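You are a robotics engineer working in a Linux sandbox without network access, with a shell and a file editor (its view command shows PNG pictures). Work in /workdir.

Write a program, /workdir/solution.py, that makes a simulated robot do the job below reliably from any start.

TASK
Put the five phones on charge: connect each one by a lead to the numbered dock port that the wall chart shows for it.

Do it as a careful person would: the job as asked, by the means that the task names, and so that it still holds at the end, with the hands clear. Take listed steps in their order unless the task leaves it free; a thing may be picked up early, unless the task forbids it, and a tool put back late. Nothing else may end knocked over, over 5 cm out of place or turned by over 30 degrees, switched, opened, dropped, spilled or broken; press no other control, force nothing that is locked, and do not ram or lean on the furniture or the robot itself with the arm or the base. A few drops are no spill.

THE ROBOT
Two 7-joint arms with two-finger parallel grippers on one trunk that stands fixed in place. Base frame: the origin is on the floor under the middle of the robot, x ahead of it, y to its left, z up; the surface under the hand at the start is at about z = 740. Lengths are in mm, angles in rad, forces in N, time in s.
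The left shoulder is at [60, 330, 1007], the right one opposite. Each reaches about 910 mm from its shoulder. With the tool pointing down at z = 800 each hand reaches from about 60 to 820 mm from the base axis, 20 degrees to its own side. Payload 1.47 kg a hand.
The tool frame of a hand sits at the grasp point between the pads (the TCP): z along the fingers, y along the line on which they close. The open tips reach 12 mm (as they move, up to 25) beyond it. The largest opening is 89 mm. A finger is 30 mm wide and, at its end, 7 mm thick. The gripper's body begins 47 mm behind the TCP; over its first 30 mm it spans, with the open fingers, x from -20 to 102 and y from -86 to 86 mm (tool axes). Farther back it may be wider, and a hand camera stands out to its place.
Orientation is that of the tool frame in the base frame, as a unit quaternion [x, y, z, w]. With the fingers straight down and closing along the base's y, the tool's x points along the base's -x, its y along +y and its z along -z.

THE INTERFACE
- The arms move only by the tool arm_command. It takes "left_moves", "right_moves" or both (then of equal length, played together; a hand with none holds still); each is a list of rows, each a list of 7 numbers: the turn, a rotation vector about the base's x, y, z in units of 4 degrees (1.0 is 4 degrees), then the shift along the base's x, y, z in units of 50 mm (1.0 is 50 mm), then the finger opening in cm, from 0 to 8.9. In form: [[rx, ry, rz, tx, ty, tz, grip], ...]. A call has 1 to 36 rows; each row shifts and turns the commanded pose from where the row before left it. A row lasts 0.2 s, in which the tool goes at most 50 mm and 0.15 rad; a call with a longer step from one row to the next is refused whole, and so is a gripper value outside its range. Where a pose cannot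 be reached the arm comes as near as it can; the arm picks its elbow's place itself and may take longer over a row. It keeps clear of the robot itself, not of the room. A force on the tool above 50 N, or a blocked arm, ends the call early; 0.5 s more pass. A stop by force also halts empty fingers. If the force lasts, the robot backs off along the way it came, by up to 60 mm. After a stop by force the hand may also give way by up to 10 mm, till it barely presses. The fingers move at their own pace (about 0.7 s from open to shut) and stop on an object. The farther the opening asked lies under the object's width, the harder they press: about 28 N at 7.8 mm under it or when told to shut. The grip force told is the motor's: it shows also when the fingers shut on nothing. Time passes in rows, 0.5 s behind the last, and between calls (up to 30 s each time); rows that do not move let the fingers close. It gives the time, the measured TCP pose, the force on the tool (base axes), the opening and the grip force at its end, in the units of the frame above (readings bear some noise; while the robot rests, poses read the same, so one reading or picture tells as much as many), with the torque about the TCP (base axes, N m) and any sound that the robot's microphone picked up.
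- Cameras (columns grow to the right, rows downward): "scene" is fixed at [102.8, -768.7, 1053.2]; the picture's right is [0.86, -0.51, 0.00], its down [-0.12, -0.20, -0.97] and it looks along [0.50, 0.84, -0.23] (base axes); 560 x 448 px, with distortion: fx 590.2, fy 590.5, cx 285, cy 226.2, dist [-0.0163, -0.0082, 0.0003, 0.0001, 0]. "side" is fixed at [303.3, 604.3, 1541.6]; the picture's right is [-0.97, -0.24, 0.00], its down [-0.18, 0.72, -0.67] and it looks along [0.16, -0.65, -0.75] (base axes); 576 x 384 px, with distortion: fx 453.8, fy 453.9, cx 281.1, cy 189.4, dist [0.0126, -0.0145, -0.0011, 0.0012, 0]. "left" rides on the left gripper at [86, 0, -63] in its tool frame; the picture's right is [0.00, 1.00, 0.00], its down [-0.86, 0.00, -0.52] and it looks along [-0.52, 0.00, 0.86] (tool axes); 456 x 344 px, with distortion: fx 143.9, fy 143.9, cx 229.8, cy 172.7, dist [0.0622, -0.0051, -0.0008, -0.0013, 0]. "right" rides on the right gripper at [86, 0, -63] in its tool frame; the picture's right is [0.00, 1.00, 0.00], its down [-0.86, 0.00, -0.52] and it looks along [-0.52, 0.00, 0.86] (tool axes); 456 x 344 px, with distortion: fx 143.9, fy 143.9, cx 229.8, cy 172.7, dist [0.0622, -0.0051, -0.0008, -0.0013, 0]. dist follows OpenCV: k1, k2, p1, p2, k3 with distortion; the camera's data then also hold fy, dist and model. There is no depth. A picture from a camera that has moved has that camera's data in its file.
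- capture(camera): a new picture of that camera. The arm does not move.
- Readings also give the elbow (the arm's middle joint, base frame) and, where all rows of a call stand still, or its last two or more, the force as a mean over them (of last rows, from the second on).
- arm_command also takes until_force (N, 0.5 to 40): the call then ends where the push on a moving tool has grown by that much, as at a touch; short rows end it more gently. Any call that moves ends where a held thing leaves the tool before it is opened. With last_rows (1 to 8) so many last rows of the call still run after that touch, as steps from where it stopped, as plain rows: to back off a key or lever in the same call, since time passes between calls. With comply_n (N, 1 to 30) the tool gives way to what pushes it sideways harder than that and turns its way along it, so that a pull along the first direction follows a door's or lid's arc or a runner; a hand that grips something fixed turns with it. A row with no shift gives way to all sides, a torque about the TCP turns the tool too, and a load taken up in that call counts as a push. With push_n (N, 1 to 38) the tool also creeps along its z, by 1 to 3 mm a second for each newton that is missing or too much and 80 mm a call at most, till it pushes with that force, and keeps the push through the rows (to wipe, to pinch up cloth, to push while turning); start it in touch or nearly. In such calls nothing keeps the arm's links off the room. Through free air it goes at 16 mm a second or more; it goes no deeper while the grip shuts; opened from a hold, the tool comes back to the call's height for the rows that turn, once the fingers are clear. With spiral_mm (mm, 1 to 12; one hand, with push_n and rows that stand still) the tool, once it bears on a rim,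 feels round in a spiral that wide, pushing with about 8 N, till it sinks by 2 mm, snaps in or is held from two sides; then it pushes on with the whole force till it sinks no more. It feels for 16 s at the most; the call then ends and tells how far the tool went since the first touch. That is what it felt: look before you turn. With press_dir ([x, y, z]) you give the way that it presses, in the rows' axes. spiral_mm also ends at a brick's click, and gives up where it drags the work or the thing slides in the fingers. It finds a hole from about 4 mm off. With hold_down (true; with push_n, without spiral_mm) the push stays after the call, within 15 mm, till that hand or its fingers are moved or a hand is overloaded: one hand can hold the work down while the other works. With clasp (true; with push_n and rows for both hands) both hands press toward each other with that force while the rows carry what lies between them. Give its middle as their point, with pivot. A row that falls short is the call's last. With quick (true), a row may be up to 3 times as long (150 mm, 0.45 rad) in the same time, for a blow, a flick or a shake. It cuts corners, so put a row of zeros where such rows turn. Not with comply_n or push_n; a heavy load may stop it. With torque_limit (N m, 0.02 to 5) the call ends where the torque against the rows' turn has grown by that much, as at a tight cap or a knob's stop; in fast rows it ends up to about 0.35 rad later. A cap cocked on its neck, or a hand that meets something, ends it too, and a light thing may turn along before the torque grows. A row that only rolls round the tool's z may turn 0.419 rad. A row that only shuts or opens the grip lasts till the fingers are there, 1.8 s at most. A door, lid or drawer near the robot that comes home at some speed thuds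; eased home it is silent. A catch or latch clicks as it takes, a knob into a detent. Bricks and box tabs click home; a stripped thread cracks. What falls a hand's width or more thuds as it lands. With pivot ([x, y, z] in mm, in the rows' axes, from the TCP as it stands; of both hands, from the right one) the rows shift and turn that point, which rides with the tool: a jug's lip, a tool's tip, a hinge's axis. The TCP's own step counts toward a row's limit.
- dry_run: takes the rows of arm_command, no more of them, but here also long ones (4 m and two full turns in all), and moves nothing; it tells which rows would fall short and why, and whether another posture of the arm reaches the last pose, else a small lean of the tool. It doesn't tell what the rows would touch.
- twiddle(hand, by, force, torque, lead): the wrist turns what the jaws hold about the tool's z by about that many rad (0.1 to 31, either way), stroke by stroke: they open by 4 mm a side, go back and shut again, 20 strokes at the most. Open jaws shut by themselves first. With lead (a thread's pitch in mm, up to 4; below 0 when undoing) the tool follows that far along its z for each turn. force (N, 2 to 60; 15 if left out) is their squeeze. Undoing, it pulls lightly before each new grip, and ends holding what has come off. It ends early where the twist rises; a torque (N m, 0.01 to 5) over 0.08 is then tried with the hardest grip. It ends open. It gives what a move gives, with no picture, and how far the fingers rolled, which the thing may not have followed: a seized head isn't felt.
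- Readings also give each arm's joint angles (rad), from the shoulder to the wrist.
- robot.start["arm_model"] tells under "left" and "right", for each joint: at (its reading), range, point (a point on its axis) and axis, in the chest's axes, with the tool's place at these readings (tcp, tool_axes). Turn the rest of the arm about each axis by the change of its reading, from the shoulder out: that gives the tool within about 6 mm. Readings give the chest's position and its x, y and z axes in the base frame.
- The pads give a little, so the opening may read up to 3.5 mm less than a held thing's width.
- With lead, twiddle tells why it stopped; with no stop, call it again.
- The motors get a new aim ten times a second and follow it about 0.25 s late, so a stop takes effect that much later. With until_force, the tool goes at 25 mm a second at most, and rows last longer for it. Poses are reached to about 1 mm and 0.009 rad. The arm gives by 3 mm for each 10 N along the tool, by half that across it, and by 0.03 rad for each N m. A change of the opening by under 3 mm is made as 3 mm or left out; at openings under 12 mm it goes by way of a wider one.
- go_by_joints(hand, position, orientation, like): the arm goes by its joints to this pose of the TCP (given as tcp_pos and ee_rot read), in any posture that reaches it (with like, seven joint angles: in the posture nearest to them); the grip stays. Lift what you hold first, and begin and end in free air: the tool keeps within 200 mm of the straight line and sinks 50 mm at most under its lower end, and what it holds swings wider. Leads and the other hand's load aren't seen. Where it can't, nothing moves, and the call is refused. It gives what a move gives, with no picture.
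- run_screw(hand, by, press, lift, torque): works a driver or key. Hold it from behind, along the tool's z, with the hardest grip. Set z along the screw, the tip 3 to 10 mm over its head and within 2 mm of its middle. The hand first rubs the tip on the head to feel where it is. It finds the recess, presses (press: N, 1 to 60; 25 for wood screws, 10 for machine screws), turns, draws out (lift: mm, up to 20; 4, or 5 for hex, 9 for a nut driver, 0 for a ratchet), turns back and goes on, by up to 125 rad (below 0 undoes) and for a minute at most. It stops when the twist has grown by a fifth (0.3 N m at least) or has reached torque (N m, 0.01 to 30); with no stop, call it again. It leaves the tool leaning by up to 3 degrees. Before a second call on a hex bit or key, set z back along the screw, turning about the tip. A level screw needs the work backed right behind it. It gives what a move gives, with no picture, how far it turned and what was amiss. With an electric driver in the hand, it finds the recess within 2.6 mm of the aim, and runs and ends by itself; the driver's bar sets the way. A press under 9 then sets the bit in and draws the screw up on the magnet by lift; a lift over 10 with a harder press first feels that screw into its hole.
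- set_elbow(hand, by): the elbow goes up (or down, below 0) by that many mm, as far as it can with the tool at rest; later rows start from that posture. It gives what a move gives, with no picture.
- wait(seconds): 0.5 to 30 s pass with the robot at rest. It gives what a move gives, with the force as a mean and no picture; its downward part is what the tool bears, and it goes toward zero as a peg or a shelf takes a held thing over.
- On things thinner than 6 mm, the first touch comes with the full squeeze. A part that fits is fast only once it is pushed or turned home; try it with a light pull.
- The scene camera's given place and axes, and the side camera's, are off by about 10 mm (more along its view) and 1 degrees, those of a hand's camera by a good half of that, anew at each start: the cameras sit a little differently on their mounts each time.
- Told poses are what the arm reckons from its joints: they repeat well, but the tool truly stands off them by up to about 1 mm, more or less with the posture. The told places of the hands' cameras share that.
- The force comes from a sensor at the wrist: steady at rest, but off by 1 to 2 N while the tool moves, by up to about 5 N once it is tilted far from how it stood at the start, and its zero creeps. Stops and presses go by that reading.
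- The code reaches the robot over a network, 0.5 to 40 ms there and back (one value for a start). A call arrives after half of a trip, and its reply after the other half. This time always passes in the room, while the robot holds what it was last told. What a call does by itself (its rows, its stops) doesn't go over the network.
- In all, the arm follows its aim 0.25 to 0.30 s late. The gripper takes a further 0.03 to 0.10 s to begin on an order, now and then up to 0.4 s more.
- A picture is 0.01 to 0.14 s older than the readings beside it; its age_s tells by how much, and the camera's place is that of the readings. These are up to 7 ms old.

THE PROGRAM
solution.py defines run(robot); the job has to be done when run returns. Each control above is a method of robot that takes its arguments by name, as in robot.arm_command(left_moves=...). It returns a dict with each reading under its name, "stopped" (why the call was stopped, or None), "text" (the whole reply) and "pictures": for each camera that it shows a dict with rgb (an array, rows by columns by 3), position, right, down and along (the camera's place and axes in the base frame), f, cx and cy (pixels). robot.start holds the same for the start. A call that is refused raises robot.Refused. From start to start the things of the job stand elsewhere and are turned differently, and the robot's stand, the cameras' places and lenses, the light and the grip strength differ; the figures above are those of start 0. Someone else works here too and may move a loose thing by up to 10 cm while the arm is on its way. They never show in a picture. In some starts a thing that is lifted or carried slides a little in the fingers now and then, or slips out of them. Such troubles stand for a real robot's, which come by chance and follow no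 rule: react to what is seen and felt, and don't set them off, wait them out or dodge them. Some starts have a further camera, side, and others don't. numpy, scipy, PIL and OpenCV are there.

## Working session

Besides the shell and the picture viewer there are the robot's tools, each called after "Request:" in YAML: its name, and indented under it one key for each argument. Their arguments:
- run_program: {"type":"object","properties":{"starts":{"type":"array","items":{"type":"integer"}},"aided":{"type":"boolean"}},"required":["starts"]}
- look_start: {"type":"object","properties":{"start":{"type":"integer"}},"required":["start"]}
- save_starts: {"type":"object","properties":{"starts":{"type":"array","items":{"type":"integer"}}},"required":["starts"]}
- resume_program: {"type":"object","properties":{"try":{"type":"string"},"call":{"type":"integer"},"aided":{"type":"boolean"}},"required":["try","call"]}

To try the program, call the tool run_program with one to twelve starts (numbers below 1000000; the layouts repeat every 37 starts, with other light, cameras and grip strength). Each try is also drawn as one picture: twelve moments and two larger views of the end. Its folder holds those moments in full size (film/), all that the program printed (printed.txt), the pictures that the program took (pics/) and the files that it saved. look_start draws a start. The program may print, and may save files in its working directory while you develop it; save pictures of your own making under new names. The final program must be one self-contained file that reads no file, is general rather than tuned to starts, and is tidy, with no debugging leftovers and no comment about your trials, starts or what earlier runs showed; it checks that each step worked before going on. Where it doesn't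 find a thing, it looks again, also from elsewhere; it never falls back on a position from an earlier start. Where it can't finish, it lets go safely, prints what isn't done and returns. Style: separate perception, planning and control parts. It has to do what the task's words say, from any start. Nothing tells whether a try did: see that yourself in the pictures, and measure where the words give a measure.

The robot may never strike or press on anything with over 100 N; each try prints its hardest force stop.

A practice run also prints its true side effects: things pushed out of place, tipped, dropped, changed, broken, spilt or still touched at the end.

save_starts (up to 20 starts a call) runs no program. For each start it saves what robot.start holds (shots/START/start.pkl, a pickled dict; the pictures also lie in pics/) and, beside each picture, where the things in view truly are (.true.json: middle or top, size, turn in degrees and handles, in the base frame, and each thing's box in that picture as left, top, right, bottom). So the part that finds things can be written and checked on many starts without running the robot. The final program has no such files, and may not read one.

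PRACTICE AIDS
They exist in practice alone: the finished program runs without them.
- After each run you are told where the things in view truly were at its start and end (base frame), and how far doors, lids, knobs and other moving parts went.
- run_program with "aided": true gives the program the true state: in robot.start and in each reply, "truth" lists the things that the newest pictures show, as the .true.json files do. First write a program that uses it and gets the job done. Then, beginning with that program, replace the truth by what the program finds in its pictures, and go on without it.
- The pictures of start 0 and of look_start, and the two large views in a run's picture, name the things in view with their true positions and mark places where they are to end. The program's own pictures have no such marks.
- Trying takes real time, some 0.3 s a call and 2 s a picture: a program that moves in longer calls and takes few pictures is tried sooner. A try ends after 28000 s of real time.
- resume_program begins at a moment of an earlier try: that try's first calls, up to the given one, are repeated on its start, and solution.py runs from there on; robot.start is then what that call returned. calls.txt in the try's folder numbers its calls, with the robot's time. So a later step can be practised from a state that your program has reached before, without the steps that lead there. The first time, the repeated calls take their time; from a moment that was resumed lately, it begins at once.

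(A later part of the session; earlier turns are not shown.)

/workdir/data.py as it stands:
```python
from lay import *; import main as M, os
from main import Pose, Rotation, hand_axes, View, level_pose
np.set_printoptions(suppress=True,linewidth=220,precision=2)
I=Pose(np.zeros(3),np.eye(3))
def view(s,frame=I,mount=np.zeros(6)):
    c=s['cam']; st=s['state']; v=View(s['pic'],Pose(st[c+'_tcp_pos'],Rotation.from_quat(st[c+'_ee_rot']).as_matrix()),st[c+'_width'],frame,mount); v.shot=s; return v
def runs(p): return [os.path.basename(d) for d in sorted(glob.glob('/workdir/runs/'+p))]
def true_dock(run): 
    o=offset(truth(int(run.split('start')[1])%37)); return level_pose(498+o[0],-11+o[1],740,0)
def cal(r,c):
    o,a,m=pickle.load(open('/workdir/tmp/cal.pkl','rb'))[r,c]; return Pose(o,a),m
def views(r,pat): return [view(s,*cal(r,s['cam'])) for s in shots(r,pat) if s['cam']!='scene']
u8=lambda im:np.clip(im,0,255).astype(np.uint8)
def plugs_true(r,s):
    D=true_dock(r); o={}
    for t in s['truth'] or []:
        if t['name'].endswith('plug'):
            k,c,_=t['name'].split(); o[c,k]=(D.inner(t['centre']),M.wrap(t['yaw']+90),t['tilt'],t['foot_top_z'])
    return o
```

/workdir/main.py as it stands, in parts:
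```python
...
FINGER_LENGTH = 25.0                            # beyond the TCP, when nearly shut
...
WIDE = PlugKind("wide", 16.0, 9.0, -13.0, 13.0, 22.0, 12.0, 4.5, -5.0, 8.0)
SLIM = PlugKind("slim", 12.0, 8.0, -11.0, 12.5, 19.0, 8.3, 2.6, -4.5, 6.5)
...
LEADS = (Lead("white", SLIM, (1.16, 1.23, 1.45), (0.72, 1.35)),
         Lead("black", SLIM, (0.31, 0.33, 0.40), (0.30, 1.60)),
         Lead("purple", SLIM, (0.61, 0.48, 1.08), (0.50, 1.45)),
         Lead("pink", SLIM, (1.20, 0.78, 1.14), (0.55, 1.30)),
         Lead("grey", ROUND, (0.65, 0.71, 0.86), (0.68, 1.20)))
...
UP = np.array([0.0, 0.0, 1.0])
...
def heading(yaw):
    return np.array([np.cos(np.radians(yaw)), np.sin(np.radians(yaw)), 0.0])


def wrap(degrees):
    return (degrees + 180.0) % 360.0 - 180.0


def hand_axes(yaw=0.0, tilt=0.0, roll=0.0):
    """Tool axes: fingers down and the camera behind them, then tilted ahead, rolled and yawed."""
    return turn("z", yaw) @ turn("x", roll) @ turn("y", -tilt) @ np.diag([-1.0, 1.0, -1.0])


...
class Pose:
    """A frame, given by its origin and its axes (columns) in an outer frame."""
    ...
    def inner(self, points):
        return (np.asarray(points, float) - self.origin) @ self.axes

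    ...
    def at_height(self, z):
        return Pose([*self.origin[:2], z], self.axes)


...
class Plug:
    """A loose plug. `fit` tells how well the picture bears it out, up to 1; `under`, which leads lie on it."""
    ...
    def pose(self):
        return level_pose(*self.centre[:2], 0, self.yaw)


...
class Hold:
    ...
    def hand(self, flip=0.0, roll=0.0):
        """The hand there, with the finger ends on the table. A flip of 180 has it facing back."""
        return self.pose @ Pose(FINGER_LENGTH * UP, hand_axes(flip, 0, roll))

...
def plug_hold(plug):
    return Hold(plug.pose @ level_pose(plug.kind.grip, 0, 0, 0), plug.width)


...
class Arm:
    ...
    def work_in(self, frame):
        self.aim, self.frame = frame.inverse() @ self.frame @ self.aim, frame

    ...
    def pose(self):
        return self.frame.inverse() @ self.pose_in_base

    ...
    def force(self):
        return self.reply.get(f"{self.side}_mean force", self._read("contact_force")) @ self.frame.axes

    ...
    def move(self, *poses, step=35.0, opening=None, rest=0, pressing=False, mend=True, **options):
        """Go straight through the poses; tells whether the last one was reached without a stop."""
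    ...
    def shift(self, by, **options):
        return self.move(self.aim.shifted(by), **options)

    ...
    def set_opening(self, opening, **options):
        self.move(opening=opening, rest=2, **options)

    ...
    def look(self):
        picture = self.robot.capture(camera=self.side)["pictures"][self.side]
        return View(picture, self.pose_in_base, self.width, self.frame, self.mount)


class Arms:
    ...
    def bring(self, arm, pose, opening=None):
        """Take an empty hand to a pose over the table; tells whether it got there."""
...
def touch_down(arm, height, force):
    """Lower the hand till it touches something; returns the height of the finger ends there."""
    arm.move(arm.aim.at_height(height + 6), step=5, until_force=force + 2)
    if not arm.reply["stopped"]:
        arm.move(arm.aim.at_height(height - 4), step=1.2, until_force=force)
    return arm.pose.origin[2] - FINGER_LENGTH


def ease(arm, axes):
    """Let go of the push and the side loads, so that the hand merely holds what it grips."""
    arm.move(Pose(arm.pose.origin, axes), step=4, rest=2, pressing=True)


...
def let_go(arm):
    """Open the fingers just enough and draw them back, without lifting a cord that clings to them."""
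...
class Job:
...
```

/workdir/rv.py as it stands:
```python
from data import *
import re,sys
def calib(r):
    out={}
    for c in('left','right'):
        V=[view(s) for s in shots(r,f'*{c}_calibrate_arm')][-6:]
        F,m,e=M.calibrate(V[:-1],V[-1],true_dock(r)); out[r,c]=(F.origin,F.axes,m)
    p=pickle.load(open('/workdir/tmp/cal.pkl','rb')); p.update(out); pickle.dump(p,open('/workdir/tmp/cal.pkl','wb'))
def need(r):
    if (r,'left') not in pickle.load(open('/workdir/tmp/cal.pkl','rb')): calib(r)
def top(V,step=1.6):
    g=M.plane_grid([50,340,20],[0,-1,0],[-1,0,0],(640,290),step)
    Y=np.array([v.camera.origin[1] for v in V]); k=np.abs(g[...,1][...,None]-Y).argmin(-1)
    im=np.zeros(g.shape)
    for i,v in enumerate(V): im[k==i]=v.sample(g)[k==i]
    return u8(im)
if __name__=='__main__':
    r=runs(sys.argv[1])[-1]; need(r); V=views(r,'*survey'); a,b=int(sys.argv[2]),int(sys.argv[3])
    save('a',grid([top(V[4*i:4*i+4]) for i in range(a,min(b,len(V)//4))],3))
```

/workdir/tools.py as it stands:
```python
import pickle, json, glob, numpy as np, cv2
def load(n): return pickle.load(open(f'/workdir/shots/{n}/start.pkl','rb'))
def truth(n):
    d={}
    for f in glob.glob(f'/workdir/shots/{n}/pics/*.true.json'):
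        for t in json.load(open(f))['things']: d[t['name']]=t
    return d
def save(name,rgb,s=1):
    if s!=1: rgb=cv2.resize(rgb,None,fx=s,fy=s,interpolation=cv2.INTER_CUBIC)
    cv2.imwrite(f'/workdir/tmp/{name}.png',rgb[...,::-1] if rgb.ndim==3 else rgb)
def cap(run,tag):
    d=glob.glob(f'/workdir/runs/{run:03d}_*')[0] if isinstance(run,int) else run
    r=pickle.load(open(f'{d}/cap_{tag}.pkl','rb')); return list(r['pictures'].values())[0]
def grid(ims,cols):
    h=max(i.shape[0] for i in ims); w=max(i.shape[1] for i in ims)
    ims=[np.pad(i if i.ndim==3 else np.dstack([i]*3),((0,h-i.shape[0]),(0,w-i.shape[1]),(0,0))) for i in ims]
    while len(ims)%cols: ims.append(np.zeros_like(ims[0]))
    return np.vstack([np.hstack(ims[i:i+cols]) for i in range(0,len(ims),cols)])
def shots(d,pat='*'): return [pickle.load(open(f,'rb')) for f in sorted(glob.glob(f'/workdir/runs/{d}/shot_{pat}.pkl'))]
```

```bash
cd /workdir && cat t_seq.py; ls runs/017_start21 | grep shot | sed 's/shot_//;s/.pkl//;s/_left//;s/_right//' | tr '\n' ' ' | cut -c1-1500; echo; grep -n "STATE" runs/017_start21/log.txt | head -12 | cut -c1-250
```

```text
from rv import *
r=sys.argv[1]; need(r); ims=[]
cx,cy=[float(a) for a in sys.argv[2].split(',')]
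for n in sys.argv[3:]:
    v,=views(r,f'{int(n):03d}_*')
    g=M.plane_grid([cx+150,cy+160,4],[0,-1,0],[-1,0,0],(320,300),0.8)
    im=u8(v.sample(g)); im=np.ascontiguousarray(im); cv2.putText(im,n,(4,16),0,.6,(255,0,0),2); ims.append(im)
save('a',grid(ims,3))
001_find_dock 002_find_dock 003_calibrate_arm 004_calibrate_arm 005_calibrate_arm 006_calibrate_arm 007_calibrate_arm 008_calibrate_arm 009_calibrate_arm 010_calibrate_arm 011_calibrate_arm 012_calibrate_arm 013_calibrate_arm 014_calibrate_arm 015_read_assignment 016_survey 017_survey 018_survey 019_survey 020_inspect 021_inspect 022_inspect 023_inspect 024_inspect 025_inspect 026_inspect 027_inspect 028_inspect 029_inspect 030_survey 031_survey 032_survey 033_survey 034_inspect 035_survey 036_survey 037_survey 038_survey 039_inspect 040_survey 041_survey 042_survey 043_survey 044_survey 045_survey 046_survey 047_survey 048_survey 049_inspect 050_survey 051_survey 052_survey 053_survey 054_survey 055_survey 056_survey 057_survey 058_survey 059_inspect 060_survey 061_survey 062_survey 063_survey 064_inspect 065_pre 066_inspect 067_pre 068_inspect 069_pre 070_inspect 071_pre 072_inspect 073_pre 074_inspect 075_pre 076_inspect 077_pre 078_inspect 079_survey 080_survey 081_survey 082_survey 083_inspect 084_survey 085_survey 086_survey 087_survey 088_inspect 089_survey 090_survey 091_survey 092_survey 093_inspect 094_survey 095_survey 096_survey 097_survey 098_inspect 099_survey 100_survey 101_survey 102_survey 103_inspect 104_survey 105_survey 106_survey 107_survey 108_inspect 109_survey 110_survey 111_survey 112_survey 113_inspect 114_survey 115_survey 116_survey 117_survey 118_inspect 119_survey 120_survey 121_survey 122_survey 123_inspect 124_survey 125_survey 126_survey 127_s

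51:STATE whS -143,137,-10<bl | whW -134,189,-12 | blS -45,128,28 | blW -71,174,28 | puS -54,25,26<pi | puW -81,70,32 | piS -91,-113,-8 | piW -86,-61,-4<pu | grR -84,-236,30 | grW -114,-190,30
67:STATE whS -143,136,-12<bl WRONG(array([-143.1,  133.9,    4.2]), -29.0) | whW -73,313,-0 | blS -45,128,28 | blW -71,174,28 | puS -54,25,26<pi | puW -81,70,32 | piS -91,-113,-8 | piW -86,-61,-4<pu | grR -84,-236,30 | grW -114,-190,30
83:STATE whS -143,136,-12<bl WRONG(array([-143.1,  133.9,    4.2]), -33.0) | whW -73,313,-0 | blS -45,128,28 | blW -124,209,0 WRONG(array([-118.8,  208.8,    4.2]), 27.0) | puS -54,25,26<pi | puW -81,70,32 | piS -91,-113,-8 | piW -86,-61,-4<pu | grR 
98:STATE whS -72,261,0<bl | whW -73,313,-0 | blS -45,128,28 WRONG(array([-44.1, 128.5,   4.2]), 2.0) | blW -124,209,0 WRONG(array([-71.6, 255.6,   4.2]), 10.0) | puS -54,25,26<pi | puW -81,70,32 | piS -91,-113,-8 | piW -86,-61,-4<pu | grR -84,-236,30
114:STATE whS -72,261,0<bl | whW -73,313,-0 | blS -71,157,0 | blW -124,209,0 WRONG(array([-71.6, 255.6,   4.2]), 10.0) | puS -54,25,26<pi | puW -81,70,32 | piS -91,-113,-8 | piW -86,-61,-4<pu | grR -84,-236,30 | grW -114,-190,30
130:STATE whS -72,261,0<bl | whW -73,313,-0 | blS -71,157,0 | blW -124,209,0 WRONG(array([-71.6, 255.6,   4.2]), 10.0) | puS -54,25,26 | puW -72,104,0 WRONG(array([-72.2, 101.6,   4.2]), 36.0) | piS -91,-113,-8 | piW -86,-61,-4<pu | grR -84,-236,30 |
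146:STATE whS -72,261,0<bl | whW -73,313,-0 | blS -71,157,0 | blW -124,209,0 WRONG(array([-71.6, 255.6,   4.2]), 10.0) | puS -72,52,0 WRONG(array([-63.4,  55.5,   4.2]), 30.0) | puW -73,102,40 | piS -91,-113,-8 | piW -86,-61,-4<pu WRONG(array([-89.9,
165:STATE whS -72,261,0<bl | whW -73,313,-0 | blS -71,157,0 | blW -124,209,0 WRONG(array([-71.6, 255.6,   4.2]), 10.0) | puS -72,52,0 WRONG(array([-61.4,  56.5,   4.2]), 34.0) | puW -73,102,40 | piS -91,-113,-8 | piW -72,-1,-1 | grR -84,-236,30 | grW
181:STATE whS -72,261,0<bl | whW -73,313,-0 | blS -71,157,0 | blW -124,209,0 WRONG(array([-71.6, 255.6,   4.2]), 10.0) | puS -72,52,0 WRONG(array([-61.4,  56.5,   4.2]), 34.0) | puW -73,102,40 | piS -73,-51,-0 | piW -74,-1,0 | grR -84,-236,30 | grW -
197:STATE whS -72,261,0<bl | whW -73,313,-0 | blS -71,157,0 | blW -124,209,0 WRONG(array([-71.6, 255.6,   4.2]), 10.0) | puS -72,52,0 WRONG(array([-61.4,  56.5,   4.2]), 34.0) | puW -73,102,40 | piS -73,-51,-0 | piW -74,-1,0 | grR -84,-236,28 WRONG(a
224:STATE whS -70,262,6<bl | whW -74,312,6 | blS -72,157,0 | blW -5,-193,-88 WRONG(array([-71.6, 255.6,   4.2]), 10.0) | puS -63,57,34<pi | puW -76,100,36 | piS -72,-51,2 | piW -74,-1,2 | grR -72,-157,2 | grW -71,-104,8
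243:STATE whS -70,262,6<bl | whW -74,312,6 | blS -72,156,0 | blW -5,-192,-88 WRONG(array([-71.6, 255.6,   4.2]), 10.0) | puS -63,57,34<pi | puW -76,100,36 | piS -73,-51,2 | piW -74,-1,2 | grR -72,-157,2 | grW -72,-104,8
```

```bash
cd /workdir && python t_seq.py 017_start21 -130,190 20 21 22 23 24 25 27 30 31
```

```text
(no output)
```

View /workdir/tmp/a.png

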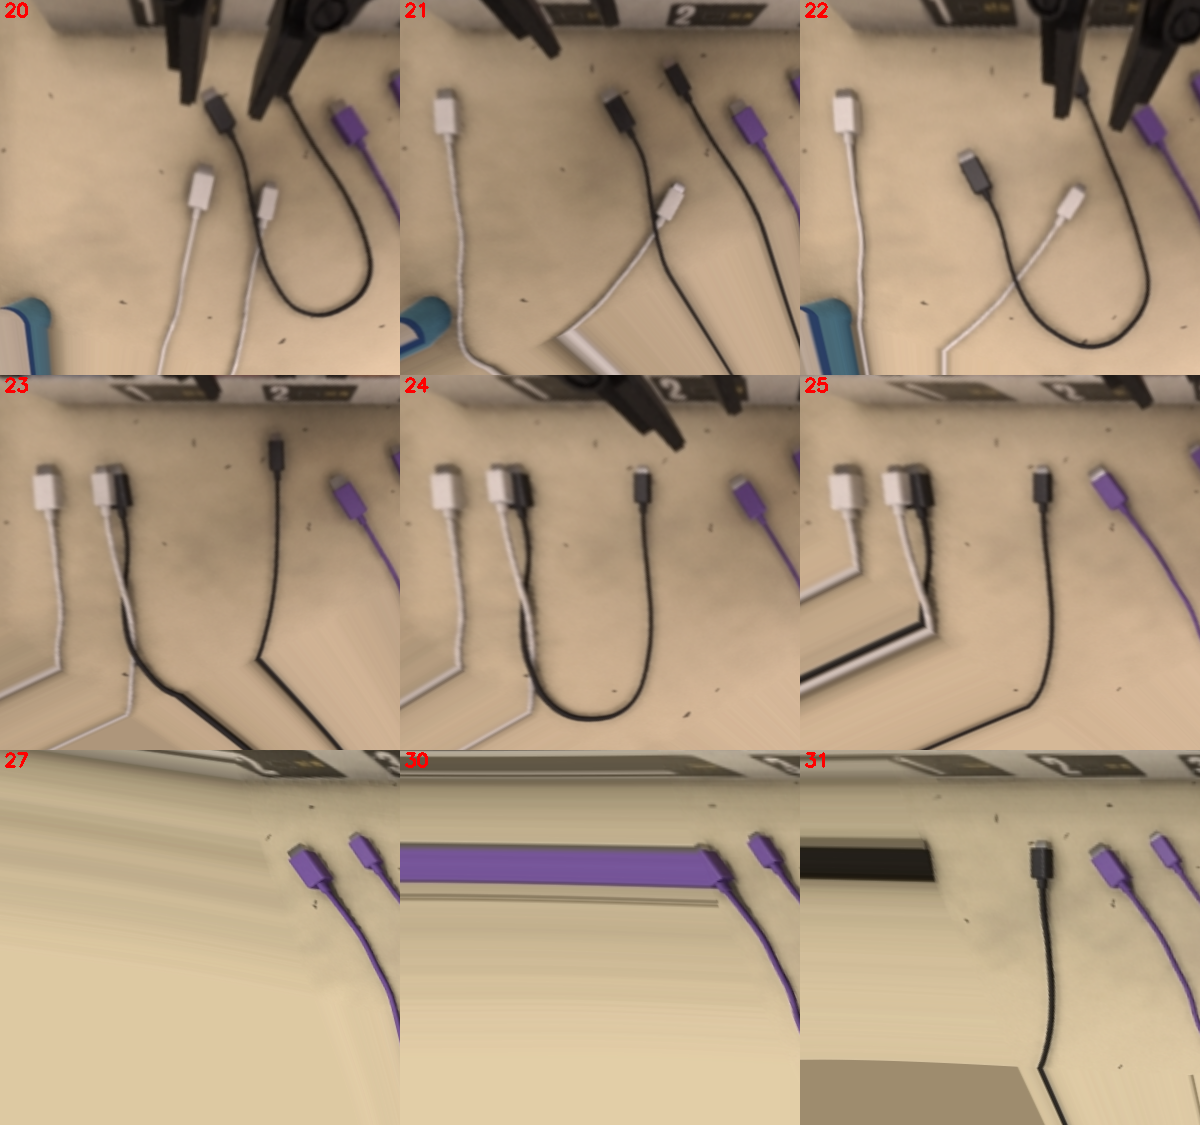

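```bash
cd /workdir && grep -E "STATE" runs/017_start34/log.txt | head -1 | cut -c1-250;  ls runs/017_start34 | grep -E "inspect|pre" | head -26 | sed 's/shot_//;s/.pkl//;s/_left//;s/_right//' | tr '\n' ' '; python t_seq.py 017_start34 -130,20 24 25 26 31 37 39 41 43 45
```

```text
STATE whS -74,239,-22 | whW -54,289,-22 | blS -100,107,-20 | blW -82,158,-20 | puS -50,3,2 | puW -52,56,0 | piS -123,-33,4 | piW -128,21,6 | grR -45,-226,30 | grW -76,-181,30
020_inspect 021_inspect 022_inspect 023_inspect 024_inspect 025_inspect 026_inspect 027_inspect 028_inspect 029_inspect 034_inspect 035_pre 036_inspect 037_pre 038_inspect 039_pre 040_inspect 041_pre 042_inspect 043_pre 048_inspect 049_inspect 050_inspect 051_inspect 052_pre 057_inspect 
```

View /workdir/tmp/a.png

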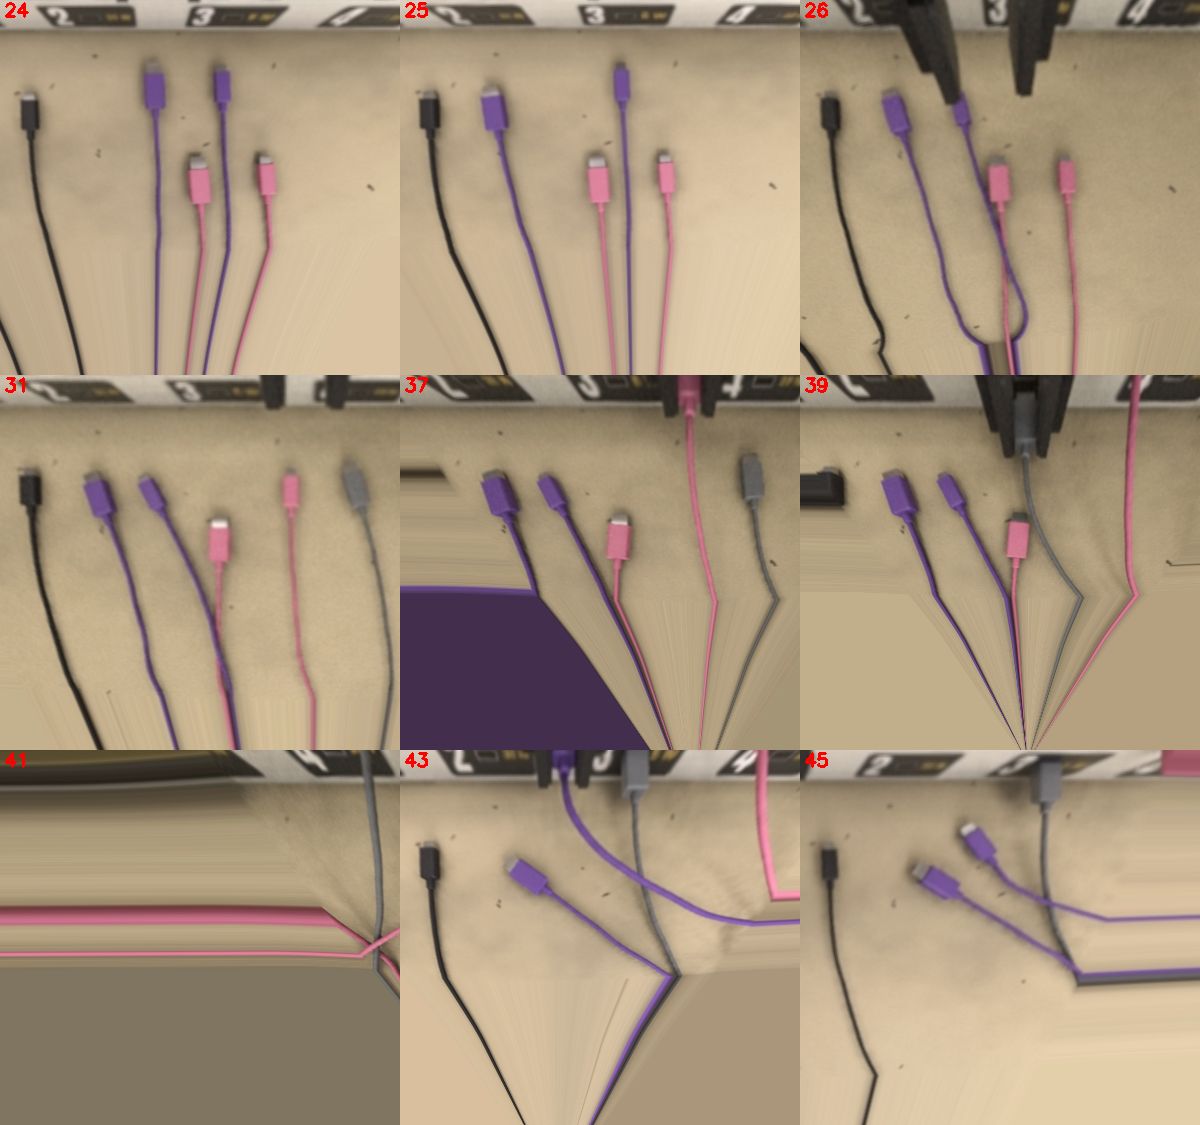

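```bash
cd /workdir && cat lay.py t_lay.py t_plan.py
```

```text
from tools import *
REF={'yellow cased phone':(560,-167),'red cased phone':(582,145),'blue cased phone':(582,249),'screen spray':(262,317),'green cased phone':(582,-63),'orange cased phone':(582,41)}
def offset(t):
    for k in REF:
        if k in t: return np.round((np.array(t[k]['centre'][:2])-REF[k])/50)*50
COL={'white':(200,200,200),'black':(0,0,0),'purple':(130,50,190),'pink':(255,110,160),'grey':(110,110,110)}
from data import *
ims=[]
for n in range(37):
    t=truth(n); o=offset(t); D=np.array([498+o[0],-11+o[1]])
    im=np.full((125,250,3),235,np.uint8); px=lambda p:np.int32(np.c_[(345-p[:,1])/2.6,(5-p[:,0])/2.6]*8)
    for l in M.LEADS:
        P=[]
        for k in (M.WIDE,l.phone_plug):
            p=t[f'{k.name} {l.name} plug']; y=M.wrap(p['yaw']+90); y=y if abs(y)<90 else M.wrap(y+180)
            P.append(M.level_pose(*(np.array(p['centre'][:2])-D),0,y))
        a=P[0].outer([-185,0,0]); b=P[1].outer([-185,0,0]); m=(P[0].outer([-212,0,0])+P[1].outer([-212,0,0]))/2
        c={'white':(255,170,0),'black':(0,0,0),'purple':(130,50,190),'pink':(255,90,150),'grey':(60,140,140)}[l.name]
        cv2.polylines(im,[px(np.array([P[0].origin,a,m,b,P[1].origin]))],False,c,1,cv2.LINE_AA,3)
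        for p,w in zip(P,(5,3)): cv2.polylines(im,[px(p.outer([[-12,0,0],[16,0,0]]))],False,c,w,cv2.LINE_AA,3)
    cv2.putText(im,str(n),(2,12),0,.45,(200,0,0)); im[-1]=0; im[:,-1]=0; ims.append(im)
save('a',grid(ims,5))
from data import *
bays=[M.Bay(None,0,w) for w in (9,9.2,9.7,8.7,4.1)]
nm=lambda x:x.lead.name[:2]+x.kind.name[0].upper()
for n in range(37):
    t=truth(n); o=offset(t); D=np.array([498+o[0],-11+o[1]]); plugs=[]
    for l in M.LEADS:
        for k in (M.WIDE,l.phone_plug):
            p=t[f'{k.name} {l.name} plug']; y=M.wrap(p['yaw']+90)
            plugs.append(M.Plug(l,k,np.r_[np.array(p['centre'][:2])-D,0],y if abs(y)<90 else M.wrap(y+180)))
    T=M.plan_tasks(bays,[1,3,0,4,2],plugs)
    for x in T: x.plug=[p for p in plugs if p.lead is x.lead and p.kind is x.kind][0]
    out=[]; W=list(T)
    while (x:=M.next_to_spread(T)) is not None:
        x.shifts+=1; out.append(nm(x).lower()+'!'*len(M.others_between(x,x.lane-30,x.lane+30,T))+'/'*len(M.others_between(x,x.plug.centre[1],x.lane,T))); x.plug=M.waiting_place(x,T)
    out.append('|')
    for x in T: x.shifts=0
    for i in range(30):
        x,pl=M.next_step(T)
        if x is None: break
        out.append(nm(x) if pl is None else nm(x).lower()+f'{pl.centre[0]:.0f},{pl.centre[1]:.0f}')
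        if pl is None: x.joined=True; x.plug=None
        else: x.plug=pl; x.shifts+=1
    print(n,len(out)-1,*out)
```

```bash
cd /workdir && python t_lay.py
```

```text
(no output)
```

View /workdir/tmp/a.png

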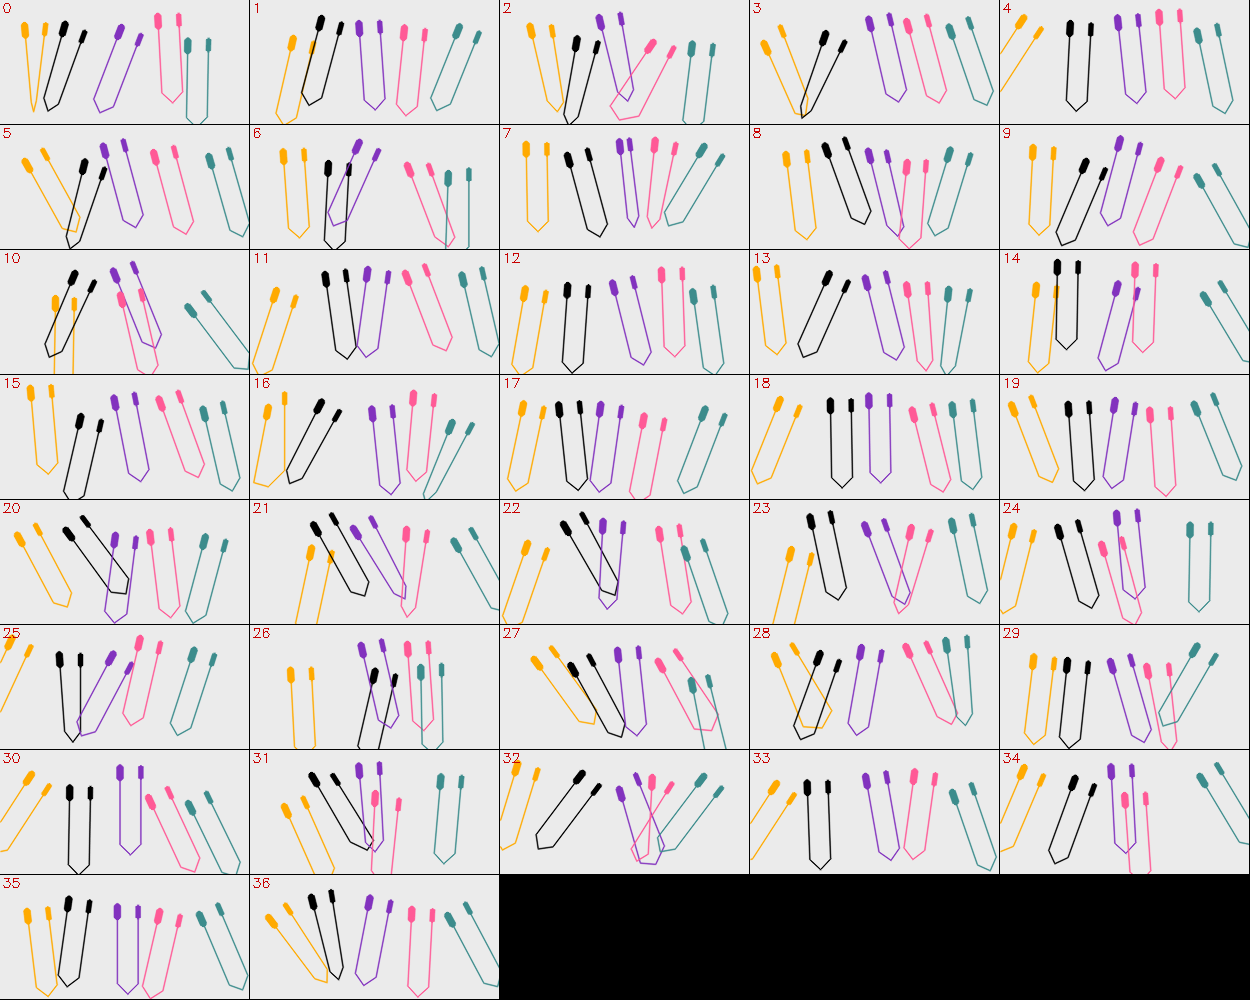

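```bash
cd /workdir && grep -n -A32 "TASK purple lead's slim plug into phone 3 from the left None" runs/017_start34/log.txt | sed -n '1,34p' | cut -c1-170; ls dev; cat mk.py
```

```text
340:TASK purple lead's slim plug into phone 3 from the left None
341-   #271 arm r t465 [474.0, -219.8, 939.8] [0.1, -0.3, 0.1] F [-0.2, -0.2, 0.4] w 22.0 q -2.5 
342-   #272 go_ r t467 [328.6, -500.9, 1020.5] [-30.1, -0.2, 0.5] F [-0.2, -0.1, 0.2] w 22.0 q [-2.3, 1.2, 2.3, 2.3, -0.8, 1.7, -2.4] 
343-   #273 go_ l t469 [461.3, 68.0, 939.0] [27.9, 11.9, 0.0] F [0.0, 0.1, -0.6] w 22.0 q [-0.7, 0.5, 1.4, 1.9, -0.3, 1.2, -1.8] 
344-   #274 arm l t471 [461.2, 67.3, 843.6] [27.9, 12.1, 0.0] F [0.1, 0.1, -0.4] w 18.0 q -1.8 
345-   #275 shot 42 left inspect
346-INSPECT True [-60.5  43.4] 68  0.74 err [0.8 0. ] -2 [739.0, 753.0]
347-   #276 arm l t473 [435.8, 28.4, 839.1] [67.8, -0.1, 0.1] F [-0.4, 0.0, -0.1] w 18.0 q -0.9 
348-   #277 arm l t477 [434.7, 27.9, 770.2] [67.8, 0.0, 0.2] F [-0.4, 0.0, -0.2] w 18.0 q -0.8 
349-   #278 arm l t479 [435.1, 28.3, 765.4] [67.8, 0.0, 0.2] F [-0.4, 0.2, 0.2] w 18.0 q -0.8 TOUCH
350-   #279 arm l t479 [435.2, 28.0, 766.4] [67.8, 0.0, 0.2] F [-0.1, 0.0, 0.0] w 18.0 q -0.8 
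351-   #280 arm l t480 [435.2, 28.0, 766.4] [67.8, 0.0, 0.2] F [-0.16, -0.01, 0.05] w 12.8 q -0.8 
352-GRIP purple lead's slim plug into phone 3 from the left rest 1.4 width 12.8 crowding 0 run 0.0
353-   #281 arm l t487 [462.3, 40.8, 811.2] [-0.1, -0.1, -0.1] F [-0.3, -0.1, -0.3] w 12.8 q -2.0 
354-   #282 shot 43 left pre
355-HELD pre [-5.7  0.3 20.2] (1.0, 81, [784.0, 798.0])
356-   #283 arm l t488 [473.3, 41.0, 811.4] [-0.1, -0.1, -0.1] F [-0.19, -0.07, -0.36] w 12.8 q -2.0 
357-   #284 arm l t490 [476.0, 40.9, 812.4] [-0.1, -0.0, -0.1] F [-2.85, 0.36, 1.84] w 12.8 q -2.0 
358-   #285 arm l t491 [477.1, 40.8, 812.5] [-0.2, 0.2, -0.0] F [-6.3, 0.81, 2.65] w 12.8 q -2.0 
359-   #286 arm l t493 [477.8, 40.6, 812.7] [-0.3, 0.5, -0.0] F [-10.37, 0.52, 3.6] w 12.8 q -2.0 
360-   #287 arm l t494 [478.6, 40.4, 812.6] [-0.3, 0.8, 0.1] F [-13.32, 1.49, 3.15] w 12.8 q -2.0 
361-   #288 arm l t496 [479.3, 40.7, 812.8] [-0.6, 1.1, 0.1] F [-16.72, 1.81, 2.84] w 12.5 q -2.0 
362-   #289 arm l t497 [479.5, 40.7, 812.9] [-0.8, 1.4, 0.2] F [-21.95, 2.43, 4.8] w 12.5 q -2.1 
363-   #290 arm l t499 [479.8, 40.8, 813.0] [-0.9, 1.8, 0.3] F [-25.97, 2.46, 4.29] w 12.5 q -2.1 
364-   #291 arm l t500 [479.9, 41.0, 813.0] [-1.1, 2.2, 0.3] F [-30.01, 2.64, 3.86] w 12.5 q -2.1 
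365-   #292 arm l t502 [480.4, 41.1, 813.2] [-1.3, 2.5, 0.3] F [-33.4, 2.46, 3.06] w 12.5 q -2.1 
366-   #293 arm l t504 [481.9, 41.3, 813.1] [-1.4, 2.8, 0.2] F [-33.66, 0.03, 0.62] w 12.5 q -2.1 
367-   #294 arm l t505 [485.0, 41.2, 813.3] [-1.5, 2.8, 0.2] F [-33.67, -0.42, -0.07] w 12.5 q -2.1 
368-   #295 arm l t506 [486.4, 40.9, 813.3] [-1.4, 2.9, 0.2] F [-38.44, 0.84, 1.77] w 12.5 q -2.1 
369-   #296 arm l t509 [485.1, 41.4, 812.7] [-0.3, 0.2, -0.1] F [-2.85, -1.28, -1.13] w 12.5 q -2.0 
370-   #297 arm l t511 [483.0, 41.8, 813.4] [0.1, -0.1, -0.2] F [-1.2, 0.2, -1.6] w 12.5 q -2.0 TOUCH
371-PUSH jammed purple lead's slim plug into phone 3 from the left (0, 0) [7.3 1.  2.1]
372-   #298 arm l t512 [462.5, 40.7, 811.7] [0.1, 0.1, 0.1] F [0.1, 0.1, -0.2] w 12.5 q -2.0 
--
__pycache__
aided1.py
collect.py
dbg.py
wrap.py
import glob,sys
def source(): return ''.join(open(f).read() for f in sorted(glob.glob('/workdir/src/*.py')))
open('/workdir/main.py','w').write(source())
if len(sys.argv)>1:
    open('/workdir/solution.py','w').write(source()+''.join(open(f'/workdir/dev/{a}.py').read() for a in sys.argv[1:] if a!='final'))
```

```bash
cd /workdir && grep -n -E "^TASK purple lead's slim|^INSPECT" -A2 runs/017_start34/log.txt | grep -E "shot.*inspect|TASK purple lead's slim" | cut -c1-100 | head -60 | tail -32; head -5 runs/017_start34/calls.txt; for f in dev/*.py; do echo $f; head -c 600 $f; echo; done 2>/dev/null | head -90
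```

```text
132:TASK purple lead's slim plug into phone 3 from the left [-72.  52.   0.]
134-   #108 shot 25 left inspect
340:TASK purple lead's slim plug into phone 3 from the left None
409:TASK purple lead's slim plug into phone 3 from the left None
411-   #331 shot 49 left inspect
442:TASK purple lead's slim plug into phone 3 from the left None
444-   #356 shot 51 left inspect
518:TASK purple lead's slim plug into phone 3 from the left None
520-   #422 shot 58 left inspect
747:TASK purple lead's slim plug into phone 3 from the left None
749-   #617 shot 73 left inspect
843:TASK purple lead's slim plug into phone 3 from the left None
946:TASK purple lead's slim plug into phone 3 from the left None
1046:TASK purple lead's slim plug into phone 3 from the left None
1152:TASK purple lead's slim plug into phone 3 from the left None
1252:TASK purple lead's slim plug into phone 3 from the left None
1355:TASK purple lead's slim plug into phone 3 from the left None
1455:TASK purple lead's slim plug into phone 3 from the left None
1559:TASK purple lead's slim plug into phone 3 from the left None
1589:TASK purple lead's slim plug into phone 3 from the left None
1693:TASK purple lead's slim plug into phone 3 from the left None
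1797:TASK purple lead's slim plug into phone 3 from the left None
1 5.2 s go_by_joints
2 7.3 s arm_command
3 7.3 s capture
4 8.8 s arm_command
5 8.8 s capture
dev/aided1.py
import sys; sys.path.insert(0,'/workdir')
from explib import *
import traceback
sys.stdout=open('log.txt','w',buffering=1)
class Arm:
    def __init__(s,rig,side):
        s.rig=rig; s.side=side; s.grip=89; s.aim,s.aimR=s.pose()
    def read(s,k): return s.rig.last[s.side+'_'+k]
    def pose(s): return np.array(s.read('tcp_pos'),float),Rot.from_quat(s.read('ee_rot')).as_matrix()
    def force(s): return np.array(s.rig.last.get(s.side+'_mean force',s.read('contact_force')),float)
    def rows(s,path,step,turn=.12):
        rows=[]; p0,R0=s.aim,s.aimR
        for p,R in path:
            R=R0 if
dev/collect.py

REF={'yellow cased phone':(560,-167),'red cased phone':(582,145),'blue cased phone':(582,249),'screen spray':(262,317),'green cased phone':(582,-63),'orange cased phone':(582,41)}
def dev_run(robot):
    t=[t for t in robot.start['truth'] if t['name'] in REF][0]; off=np.r_[np.array(t['centre'][:2])-REF[t['name']],0]; print('OFF',off)
    D=Pose(np.array([498,41,740.])+off,np.eye(3))
    arms=[Arm(robot,s) for s in ('left','right')]
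    def look(a,tag): robot.tag=tag; a.look()
    for a in arms:
        a.travel(Pose([430,a.sign*330,1000],hand_axes(0,10))); a.set_opening(24); look(a,'first')
 
dev/dbg.py

np.set_printoptions(suppress=True, linewidth=200, precision=1)
def _true(arm, task):
    t = arm.robot.truth.get(f'{task.kind.name} {task.lead.name} plug')
    return t and (arm.frame.inner(t['centre']), float(wrap(t['yaw'] + 90)), t['tilt'], t['foot_top_z'])
def DEV(what, *a):
    if what == 'state':
        job = a[0]; arm = job.arms.left; out = []
        for t in job.tasks:
            tr = _true(arm, t); n = t.lead.name[:2] + t.kind.name[0].upper()
            if t.joined: continue
            if t.plug is None: out.append(f'{n} ?{tr and tr[0]}'); continue
            bad = tr and (np.li
dev/wrap.py


# ---- development recorder
import sys as _sys, pickle as _pickle, traceback as _tb, time as _time
class _Rec:
    def __init__(s, robot):
        s.r = robot; s.start = robot.start; s.Refused = robot.Refused; s.n = 0; s.calls = 0; s.last = robot.start; s.tag = ''; s.truth = {}
        for t in robot.start.get('truth') or []: s.truth[t['name']] = t
    def __getattr__(s, name):
        f = getattr(s.r, name)
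        def call(**k):
            try: r = f(**k)
            except s.Refused as e:
                print('   REFUSED', name, str(e)[:300]); raise
            s.calls += 1
            
```

```bash
cd /workdir && python -c "
from rv import *
need('017_start34'); need('017_start10'); need('017_start21')" && cat > dev/exp.py <<'EOF'

import pickle
RUN='017_start34'
def setup(robot, run):
    job=Job(robot); C=pickle.load(open('/workdir/tmp/cal.pkl','rb'))
    for arm in job.arms:
        o,a,m=C[run,arm.side]; arm.work_in(Pose(o,a)); arm.mount=m
    return job
def tp(arm,name):
    arm.look(); t=arm.robot.truth[name]; return arm.frame.inner(t['centre']),float(wrap(t['yaw']+90)),t['tilt'],t['foot_top_z']
def dev_run(robot):
    job=setup(robot,RUN); arm=job.arms.left; job.arms.right.parked=True
    L={l.name:l for l in LEADS}
    for lead,kind,h,op in (('purple',SLIM,4.0,0),('purple',SLIM,6.0,0),('black',SLIM,4.0,0),('purple',WIDE,4.0,0),('black',SLIM,4.0,10.5)):
        name=f'{kind.name} {lead} plug'
        c,yaw,tilt,zz=tp(arm,name); print('BEFORE',name,h,c,yaw,tilt,zz)
        hold=plug_hold(Plug(L[lead],kind,c*[1,1,0],yaw))
        if h==4.0 and lead=='purple' and kind is SLIM:
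            for side in (90,-90):
                job.arms.bring(arm,Pose(c*[1,1,0]+45*heading(40)+105*UP+110*heading(yaw+side),hand_axes(40,-12))); arm.look()
        job.arms.bring(arm,hold.hand().at_height(100),opening=hold.opening)
        rest=touch_down(arm,FINGER_LENGTH,3.0); z0=arm.pose.origin[2]
        arm.move(arm.aim.at_height(z0+0.7+h),rest=1); arm.set_opening(op)
        r=tp(arm,name); print('SHUT',rest,arm.width,arm.pose.inner(r[0]),r[1:])
        for k in range(7):
            arm.shift(-2.5*UP,step=1.5,rest=2,pressing=True)
            print('  P',round(arm.pose.origin[2]-z0,1),arm.force,arm.reply['left_wrist_torque'],arm.width)
            if arm.force[2]>38: break
        ease(arm,hold.hand().axes)
        arm.shift(15*UP,step=5,rest=1)
        r=tp(arm,name); print('LEVELLED',arm.width,arm.pose.inner(r[0]),r[1:])
        touch_down(arm,FINGER_LENGTH,2.5); arm.opening=0; let_go(arm)
EOF
python mk.py dbg wrap exp
```

```text
(no output)
```

Request:
resume_program:
  try: "017_start34"
  call: 275
  aided: true

```text
start 34: the program ran to its end; ended at 612 s after 102 calls; force stops 1, the hardest at 54 N; side effects: none; picture: runs/018_start34/film.png
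truly, at the start (base frame, mm): white charging lead middle [323.0, 271.0, 742.0]; wide white plug middle [445.0, 278.0, 744.0], turned -113.0 degrees; slim white plug middle [424.0, 228.0, 744.0], turned -113.0 degrees; black charging lead middle [300.0, 160.0, 742.0]; wide black plug middle [417.0, 145.0, 744.0], turned -110.0 degrees; slim black plug middle [398.0, 95.0, 744.0], turned -110.0 degrees; purple charging lead middle [333.0, 14.0, 742.0]; wide purple plug middle [446.0, 46.0, 744.0], turned -87.0 degrees; slim purple plug middle [448.0, -8.0, 744.0], turned -87.0 degrees; pink charging lead middle [259.0, -25.0, 743.0]; wide pink plug middle [371.0, 10.0, 744.0], turned -86.0 degrees; slim pink plug middle [375.0, -44.0, 744.0], turned -86.0 degrees; grey charging lead middle [338.0, -274.0, 742.0]; wide grey plug middle [423.0, -192.0, 744.0], turned -59.0 degrees; round grey plug middle [454.0, -236.0, 744.0], turned -59.0 degrees; yellow cased phone middle [560.0, -167.0, 789.0], turned -90.0 degrees
truly, at the end (base frame, mm): white charging lead middle [315.0, 260.0, 742.0]; wide white plug middle [427.0, 302.0, 744.0], turned -97.0 degrees; slim white plug middle [426.0, 249.0, 744.0], turned -91.0 degrees; black charging lead middle [292.0, 149.0, 742.0]; wide black plug middle [376.0, 200.0, 744.0], turned -91.0 degrees; slim black plug middle [426.0, 144.0, 744.0], turned -85.0 degrees; purple charging lead middle [372.0, -52.0, 750.0]; wide purple plug middle [410.0, 65.0, 744.0], turned -25.0 degrees; slim purple plug middle [436.0, 34.0, 746.0], turned -29.0 degrees; pink charging lead middle [391.0, -137.0, 758.0]; wide pink plug middle [484.0, -219.0, 759.0], turned -91.0 degrees; slim pink plug middle [488.0, -63.0, 789.0], turned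 -88.0 degrees; grey charging lead middle [379.0, -94.0, 754.0]; wide grey plug middle [484.0, -11.0, 760.0], turned -89.0 degrees; round grey plug middle [491.0, -167.0, 789.0], turned -90.0 degrees; red cased phone middle [582.0, 145.0, 789.0], turned -90.0 degrees
```

```bash
cd /workdir && grep -v "^   #" runs/018_start34/log.txt; grep -E "limit|stopp" runs/018_start34/log.txt | cut -c1-250
```

```text
BEFORE slim purple plug 4.0 [-60.2  44.2   7. ] 66.0 82 [739.0, 753.0]
SHUT 1.336838730174577 12.5 [-4.1 -0.1 23.7] (66.0, 81, [739.0, 754.0])
  P 3.8 [-1.4  0.9  3.8] [0.11, -0.03, 0.03] 12.5
  P 3.7 [-2.6  2.1  8.6] [0.23, -0.03, 0.04] 12.5
  P 3.3 [-3.5  3.2 12.5] [0.27, 0.02, 0.07] 12.5
  P 2.5 [-3.3  3.3 14.7] [0.31, -0.07, 0.08] 12.5
  P 0.4 [-4.6  3.1 16.1] [0.3, -0.03, 0.08] 12.5
  P 0.4 [-6.5  5.1 22.1] [0.29, 0.04, 0.06] 12.5
  P 0.0 [-6.8  5.8 26.9] [0.25, 0.07, 0.06] 12.5
LEVELLED 12.5 [-4.6 -0.6 21.4] (66.0, 90, [756.0, 764.0])
BEFORE slim purple plug 6.0 [-59.2  43.2   7. ] 66.0 81 [739.0, 754.0]
SHUT 1.236838730174668 12.5 [-4.  -0.2 25.8] (67.0, 81, [739.0, 753.0])
  P 5.7 [-1.3  0.5  2.6] [0.05, -0.09, 0.01] 12.5
  P 4.8 [-2.4  1.8  6.5] [0.13, -0.01, 0.07] 12.0
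  P 4.7 [-4.2  2.2 11.2] [0.18, 0.0, 0.07] 11.5
  P 4.7 [-5.6  3.2 15.6] [0.29, 0.0, 0.09] 11.5
  P 4.7 [-6.5  4.3 21.7] [0.41, 0.04, 0.11] 11.5
  P 4.4 [-7.6  5.8 26.3] [0.38, 0.11, 0.06] 11.5
  P 4.3 [-7.7  6.2 29.9] [0.31, 0.26, 0.08] 11.5
LEVELLED 0.0 [-5.7  1.6 41.1] (60.0, 83, [739.0, 753.0])
BEFORE slim black plug 4.0 [-71.3 156.2   5. ] 2.0 90 [740.0, 748.0]
SHUT 1.336838730174577 0.0 [-3.7  0.3 28.1] (2.0, 90, [740.0, 748.0])
  P 6.7 [-3.4  2.4 14. ] [0.06, 0.1, 0.0] 0.0
  P 6.7 [-5.7  4.  20.8] [0.07, 0.13, 0.0] 0.0
  P 6.7 [-7.9  5.3 27.1] [0.14, 0.1, 0.05] 0.0
  P 6.6 [-10.8   7.5  36.2] [0.19, 0.14, 0.07] 0.0
  P 6.6 [-12.8   8.9  42.6] [0.2, 0.17, 0.08] 0.0
LEVELLED 0.0 [-4.   0.3 43. ] (2.0, 90, [740.0, 748.0])
BEFORE wide purple plug 4.0 [-81.2  74.1   5. ] 62.0 90 [740.0, 749.0]
SHUT 1.336838730174577 0.0 [-5.7  5.8 29.3] (64.0, 90, [740.0, 749.0])
  P 7.9 [-1.2  1.2 11.1] [0.04, 0.06, 0.01] 0.0
  P 7.9 [-3.5  3.7 19. ] [0.12, 0.14, 0.02] 0.0
  P 7.8 [-5.1  5.3 24.3] [0.16, 0.19, 0.02] 0.0
  P 7.7 [-7.6  7.6 32. ] [0.28, 0.23, 0.03] 0.0
  P 7.7 [-9.1  9.1 37.6] [0.31, 0.25, 0.04] 0.0
  P 7.6 [-10.6  10.7  42.9] [0.36, 0.31, 0.04] 0.0
LEVELLED 0.0 [-4.6  4.9 44. ] (64.0, 90, [740.0, 749.0])
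BEFORE slim black plug 4.0 [-71.3 156.2   5. ] 3.0 90 [740.0, 748.0]
SHUT 1.236838730174668 10.0 [-4.2  0.4 26.7] (3.0, 90, [740.0, 748.0])
  P 5.2 [-1.  -0.2  7.3] [0.04, -0.05, 0.0] 10.5
  P 5.0 [-3.1  0.8 13.5] [0.1, -0.02, 0.01] 11.2
  P 4.7 [-5.3  2.4 20.1] [0.19, 0.0, 0.03] 11.5
  P 4.1 [-6.9  3.6 25.6] [0.22, 0.04, 0.03] 11.5
  P 3.6 [-7.6  4.4 31. ] [0.27, 0.09, 0.05] 12.0
  P 3.7 [-9.4  5.6 37.5] [0.25, -0.09, 0.05] 12.0
  P 7.1 [-13.    8.1  47.6] [0.05, -0.03, 0.01] 5.2
LEVELLED 10.8 [-2.2  1.3 42.2] (4.0, 90, [740.0, 748.0])
REAL 144 cpu 1
   #40 arm l t523 [438.4, 26.0, 772.3] [65.8, -0.1, 0.1] F [-0.71, 0.77, 4.72] w 0.0 q -0.9 stopped in row 6 (left hand): the held thing left the tool; the commanded pose is now the measured one
   #58 arm l t549 [422.3, 144.9, 772.2] [1.7, 0.2, -0.3] F [-0.32, 0.63, 0.69] w 0.0 q -2.2 stopped in row 6 (left hand): the held thing left the tool; the commanded pose is now the measured one
   #77 arm l t576 [414.6, 57.4, 773.4] [61.8, 0.1, 0.1] F [-1.33, 0.28, 3.11] w 0.0 q -1.0 stopped in row 7 (left hand): the held thing left the tool; the commanded pose is now the measured one
   #96 arm l t603 [423.9, 143.4, 772.3] [2.6, -0.4, 0.5] F [-12.96, 8.15, 47.6] w 5.2 q -2.2 stopped in row 4 (left hand): the force on the tool passed its limit at 54 N (the readings are from after the stop); the commanded pose is now the measured o
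   #97 arm l t604 [424.3, 143.3, 772.4] [2.9, 0.0, -0.2] F [-0.2, -0.4, 2.8] w 11.2 q -2.2 stopped in row 2 (left hand): the held thing left the tool; the commanded pose is now the measured one
```

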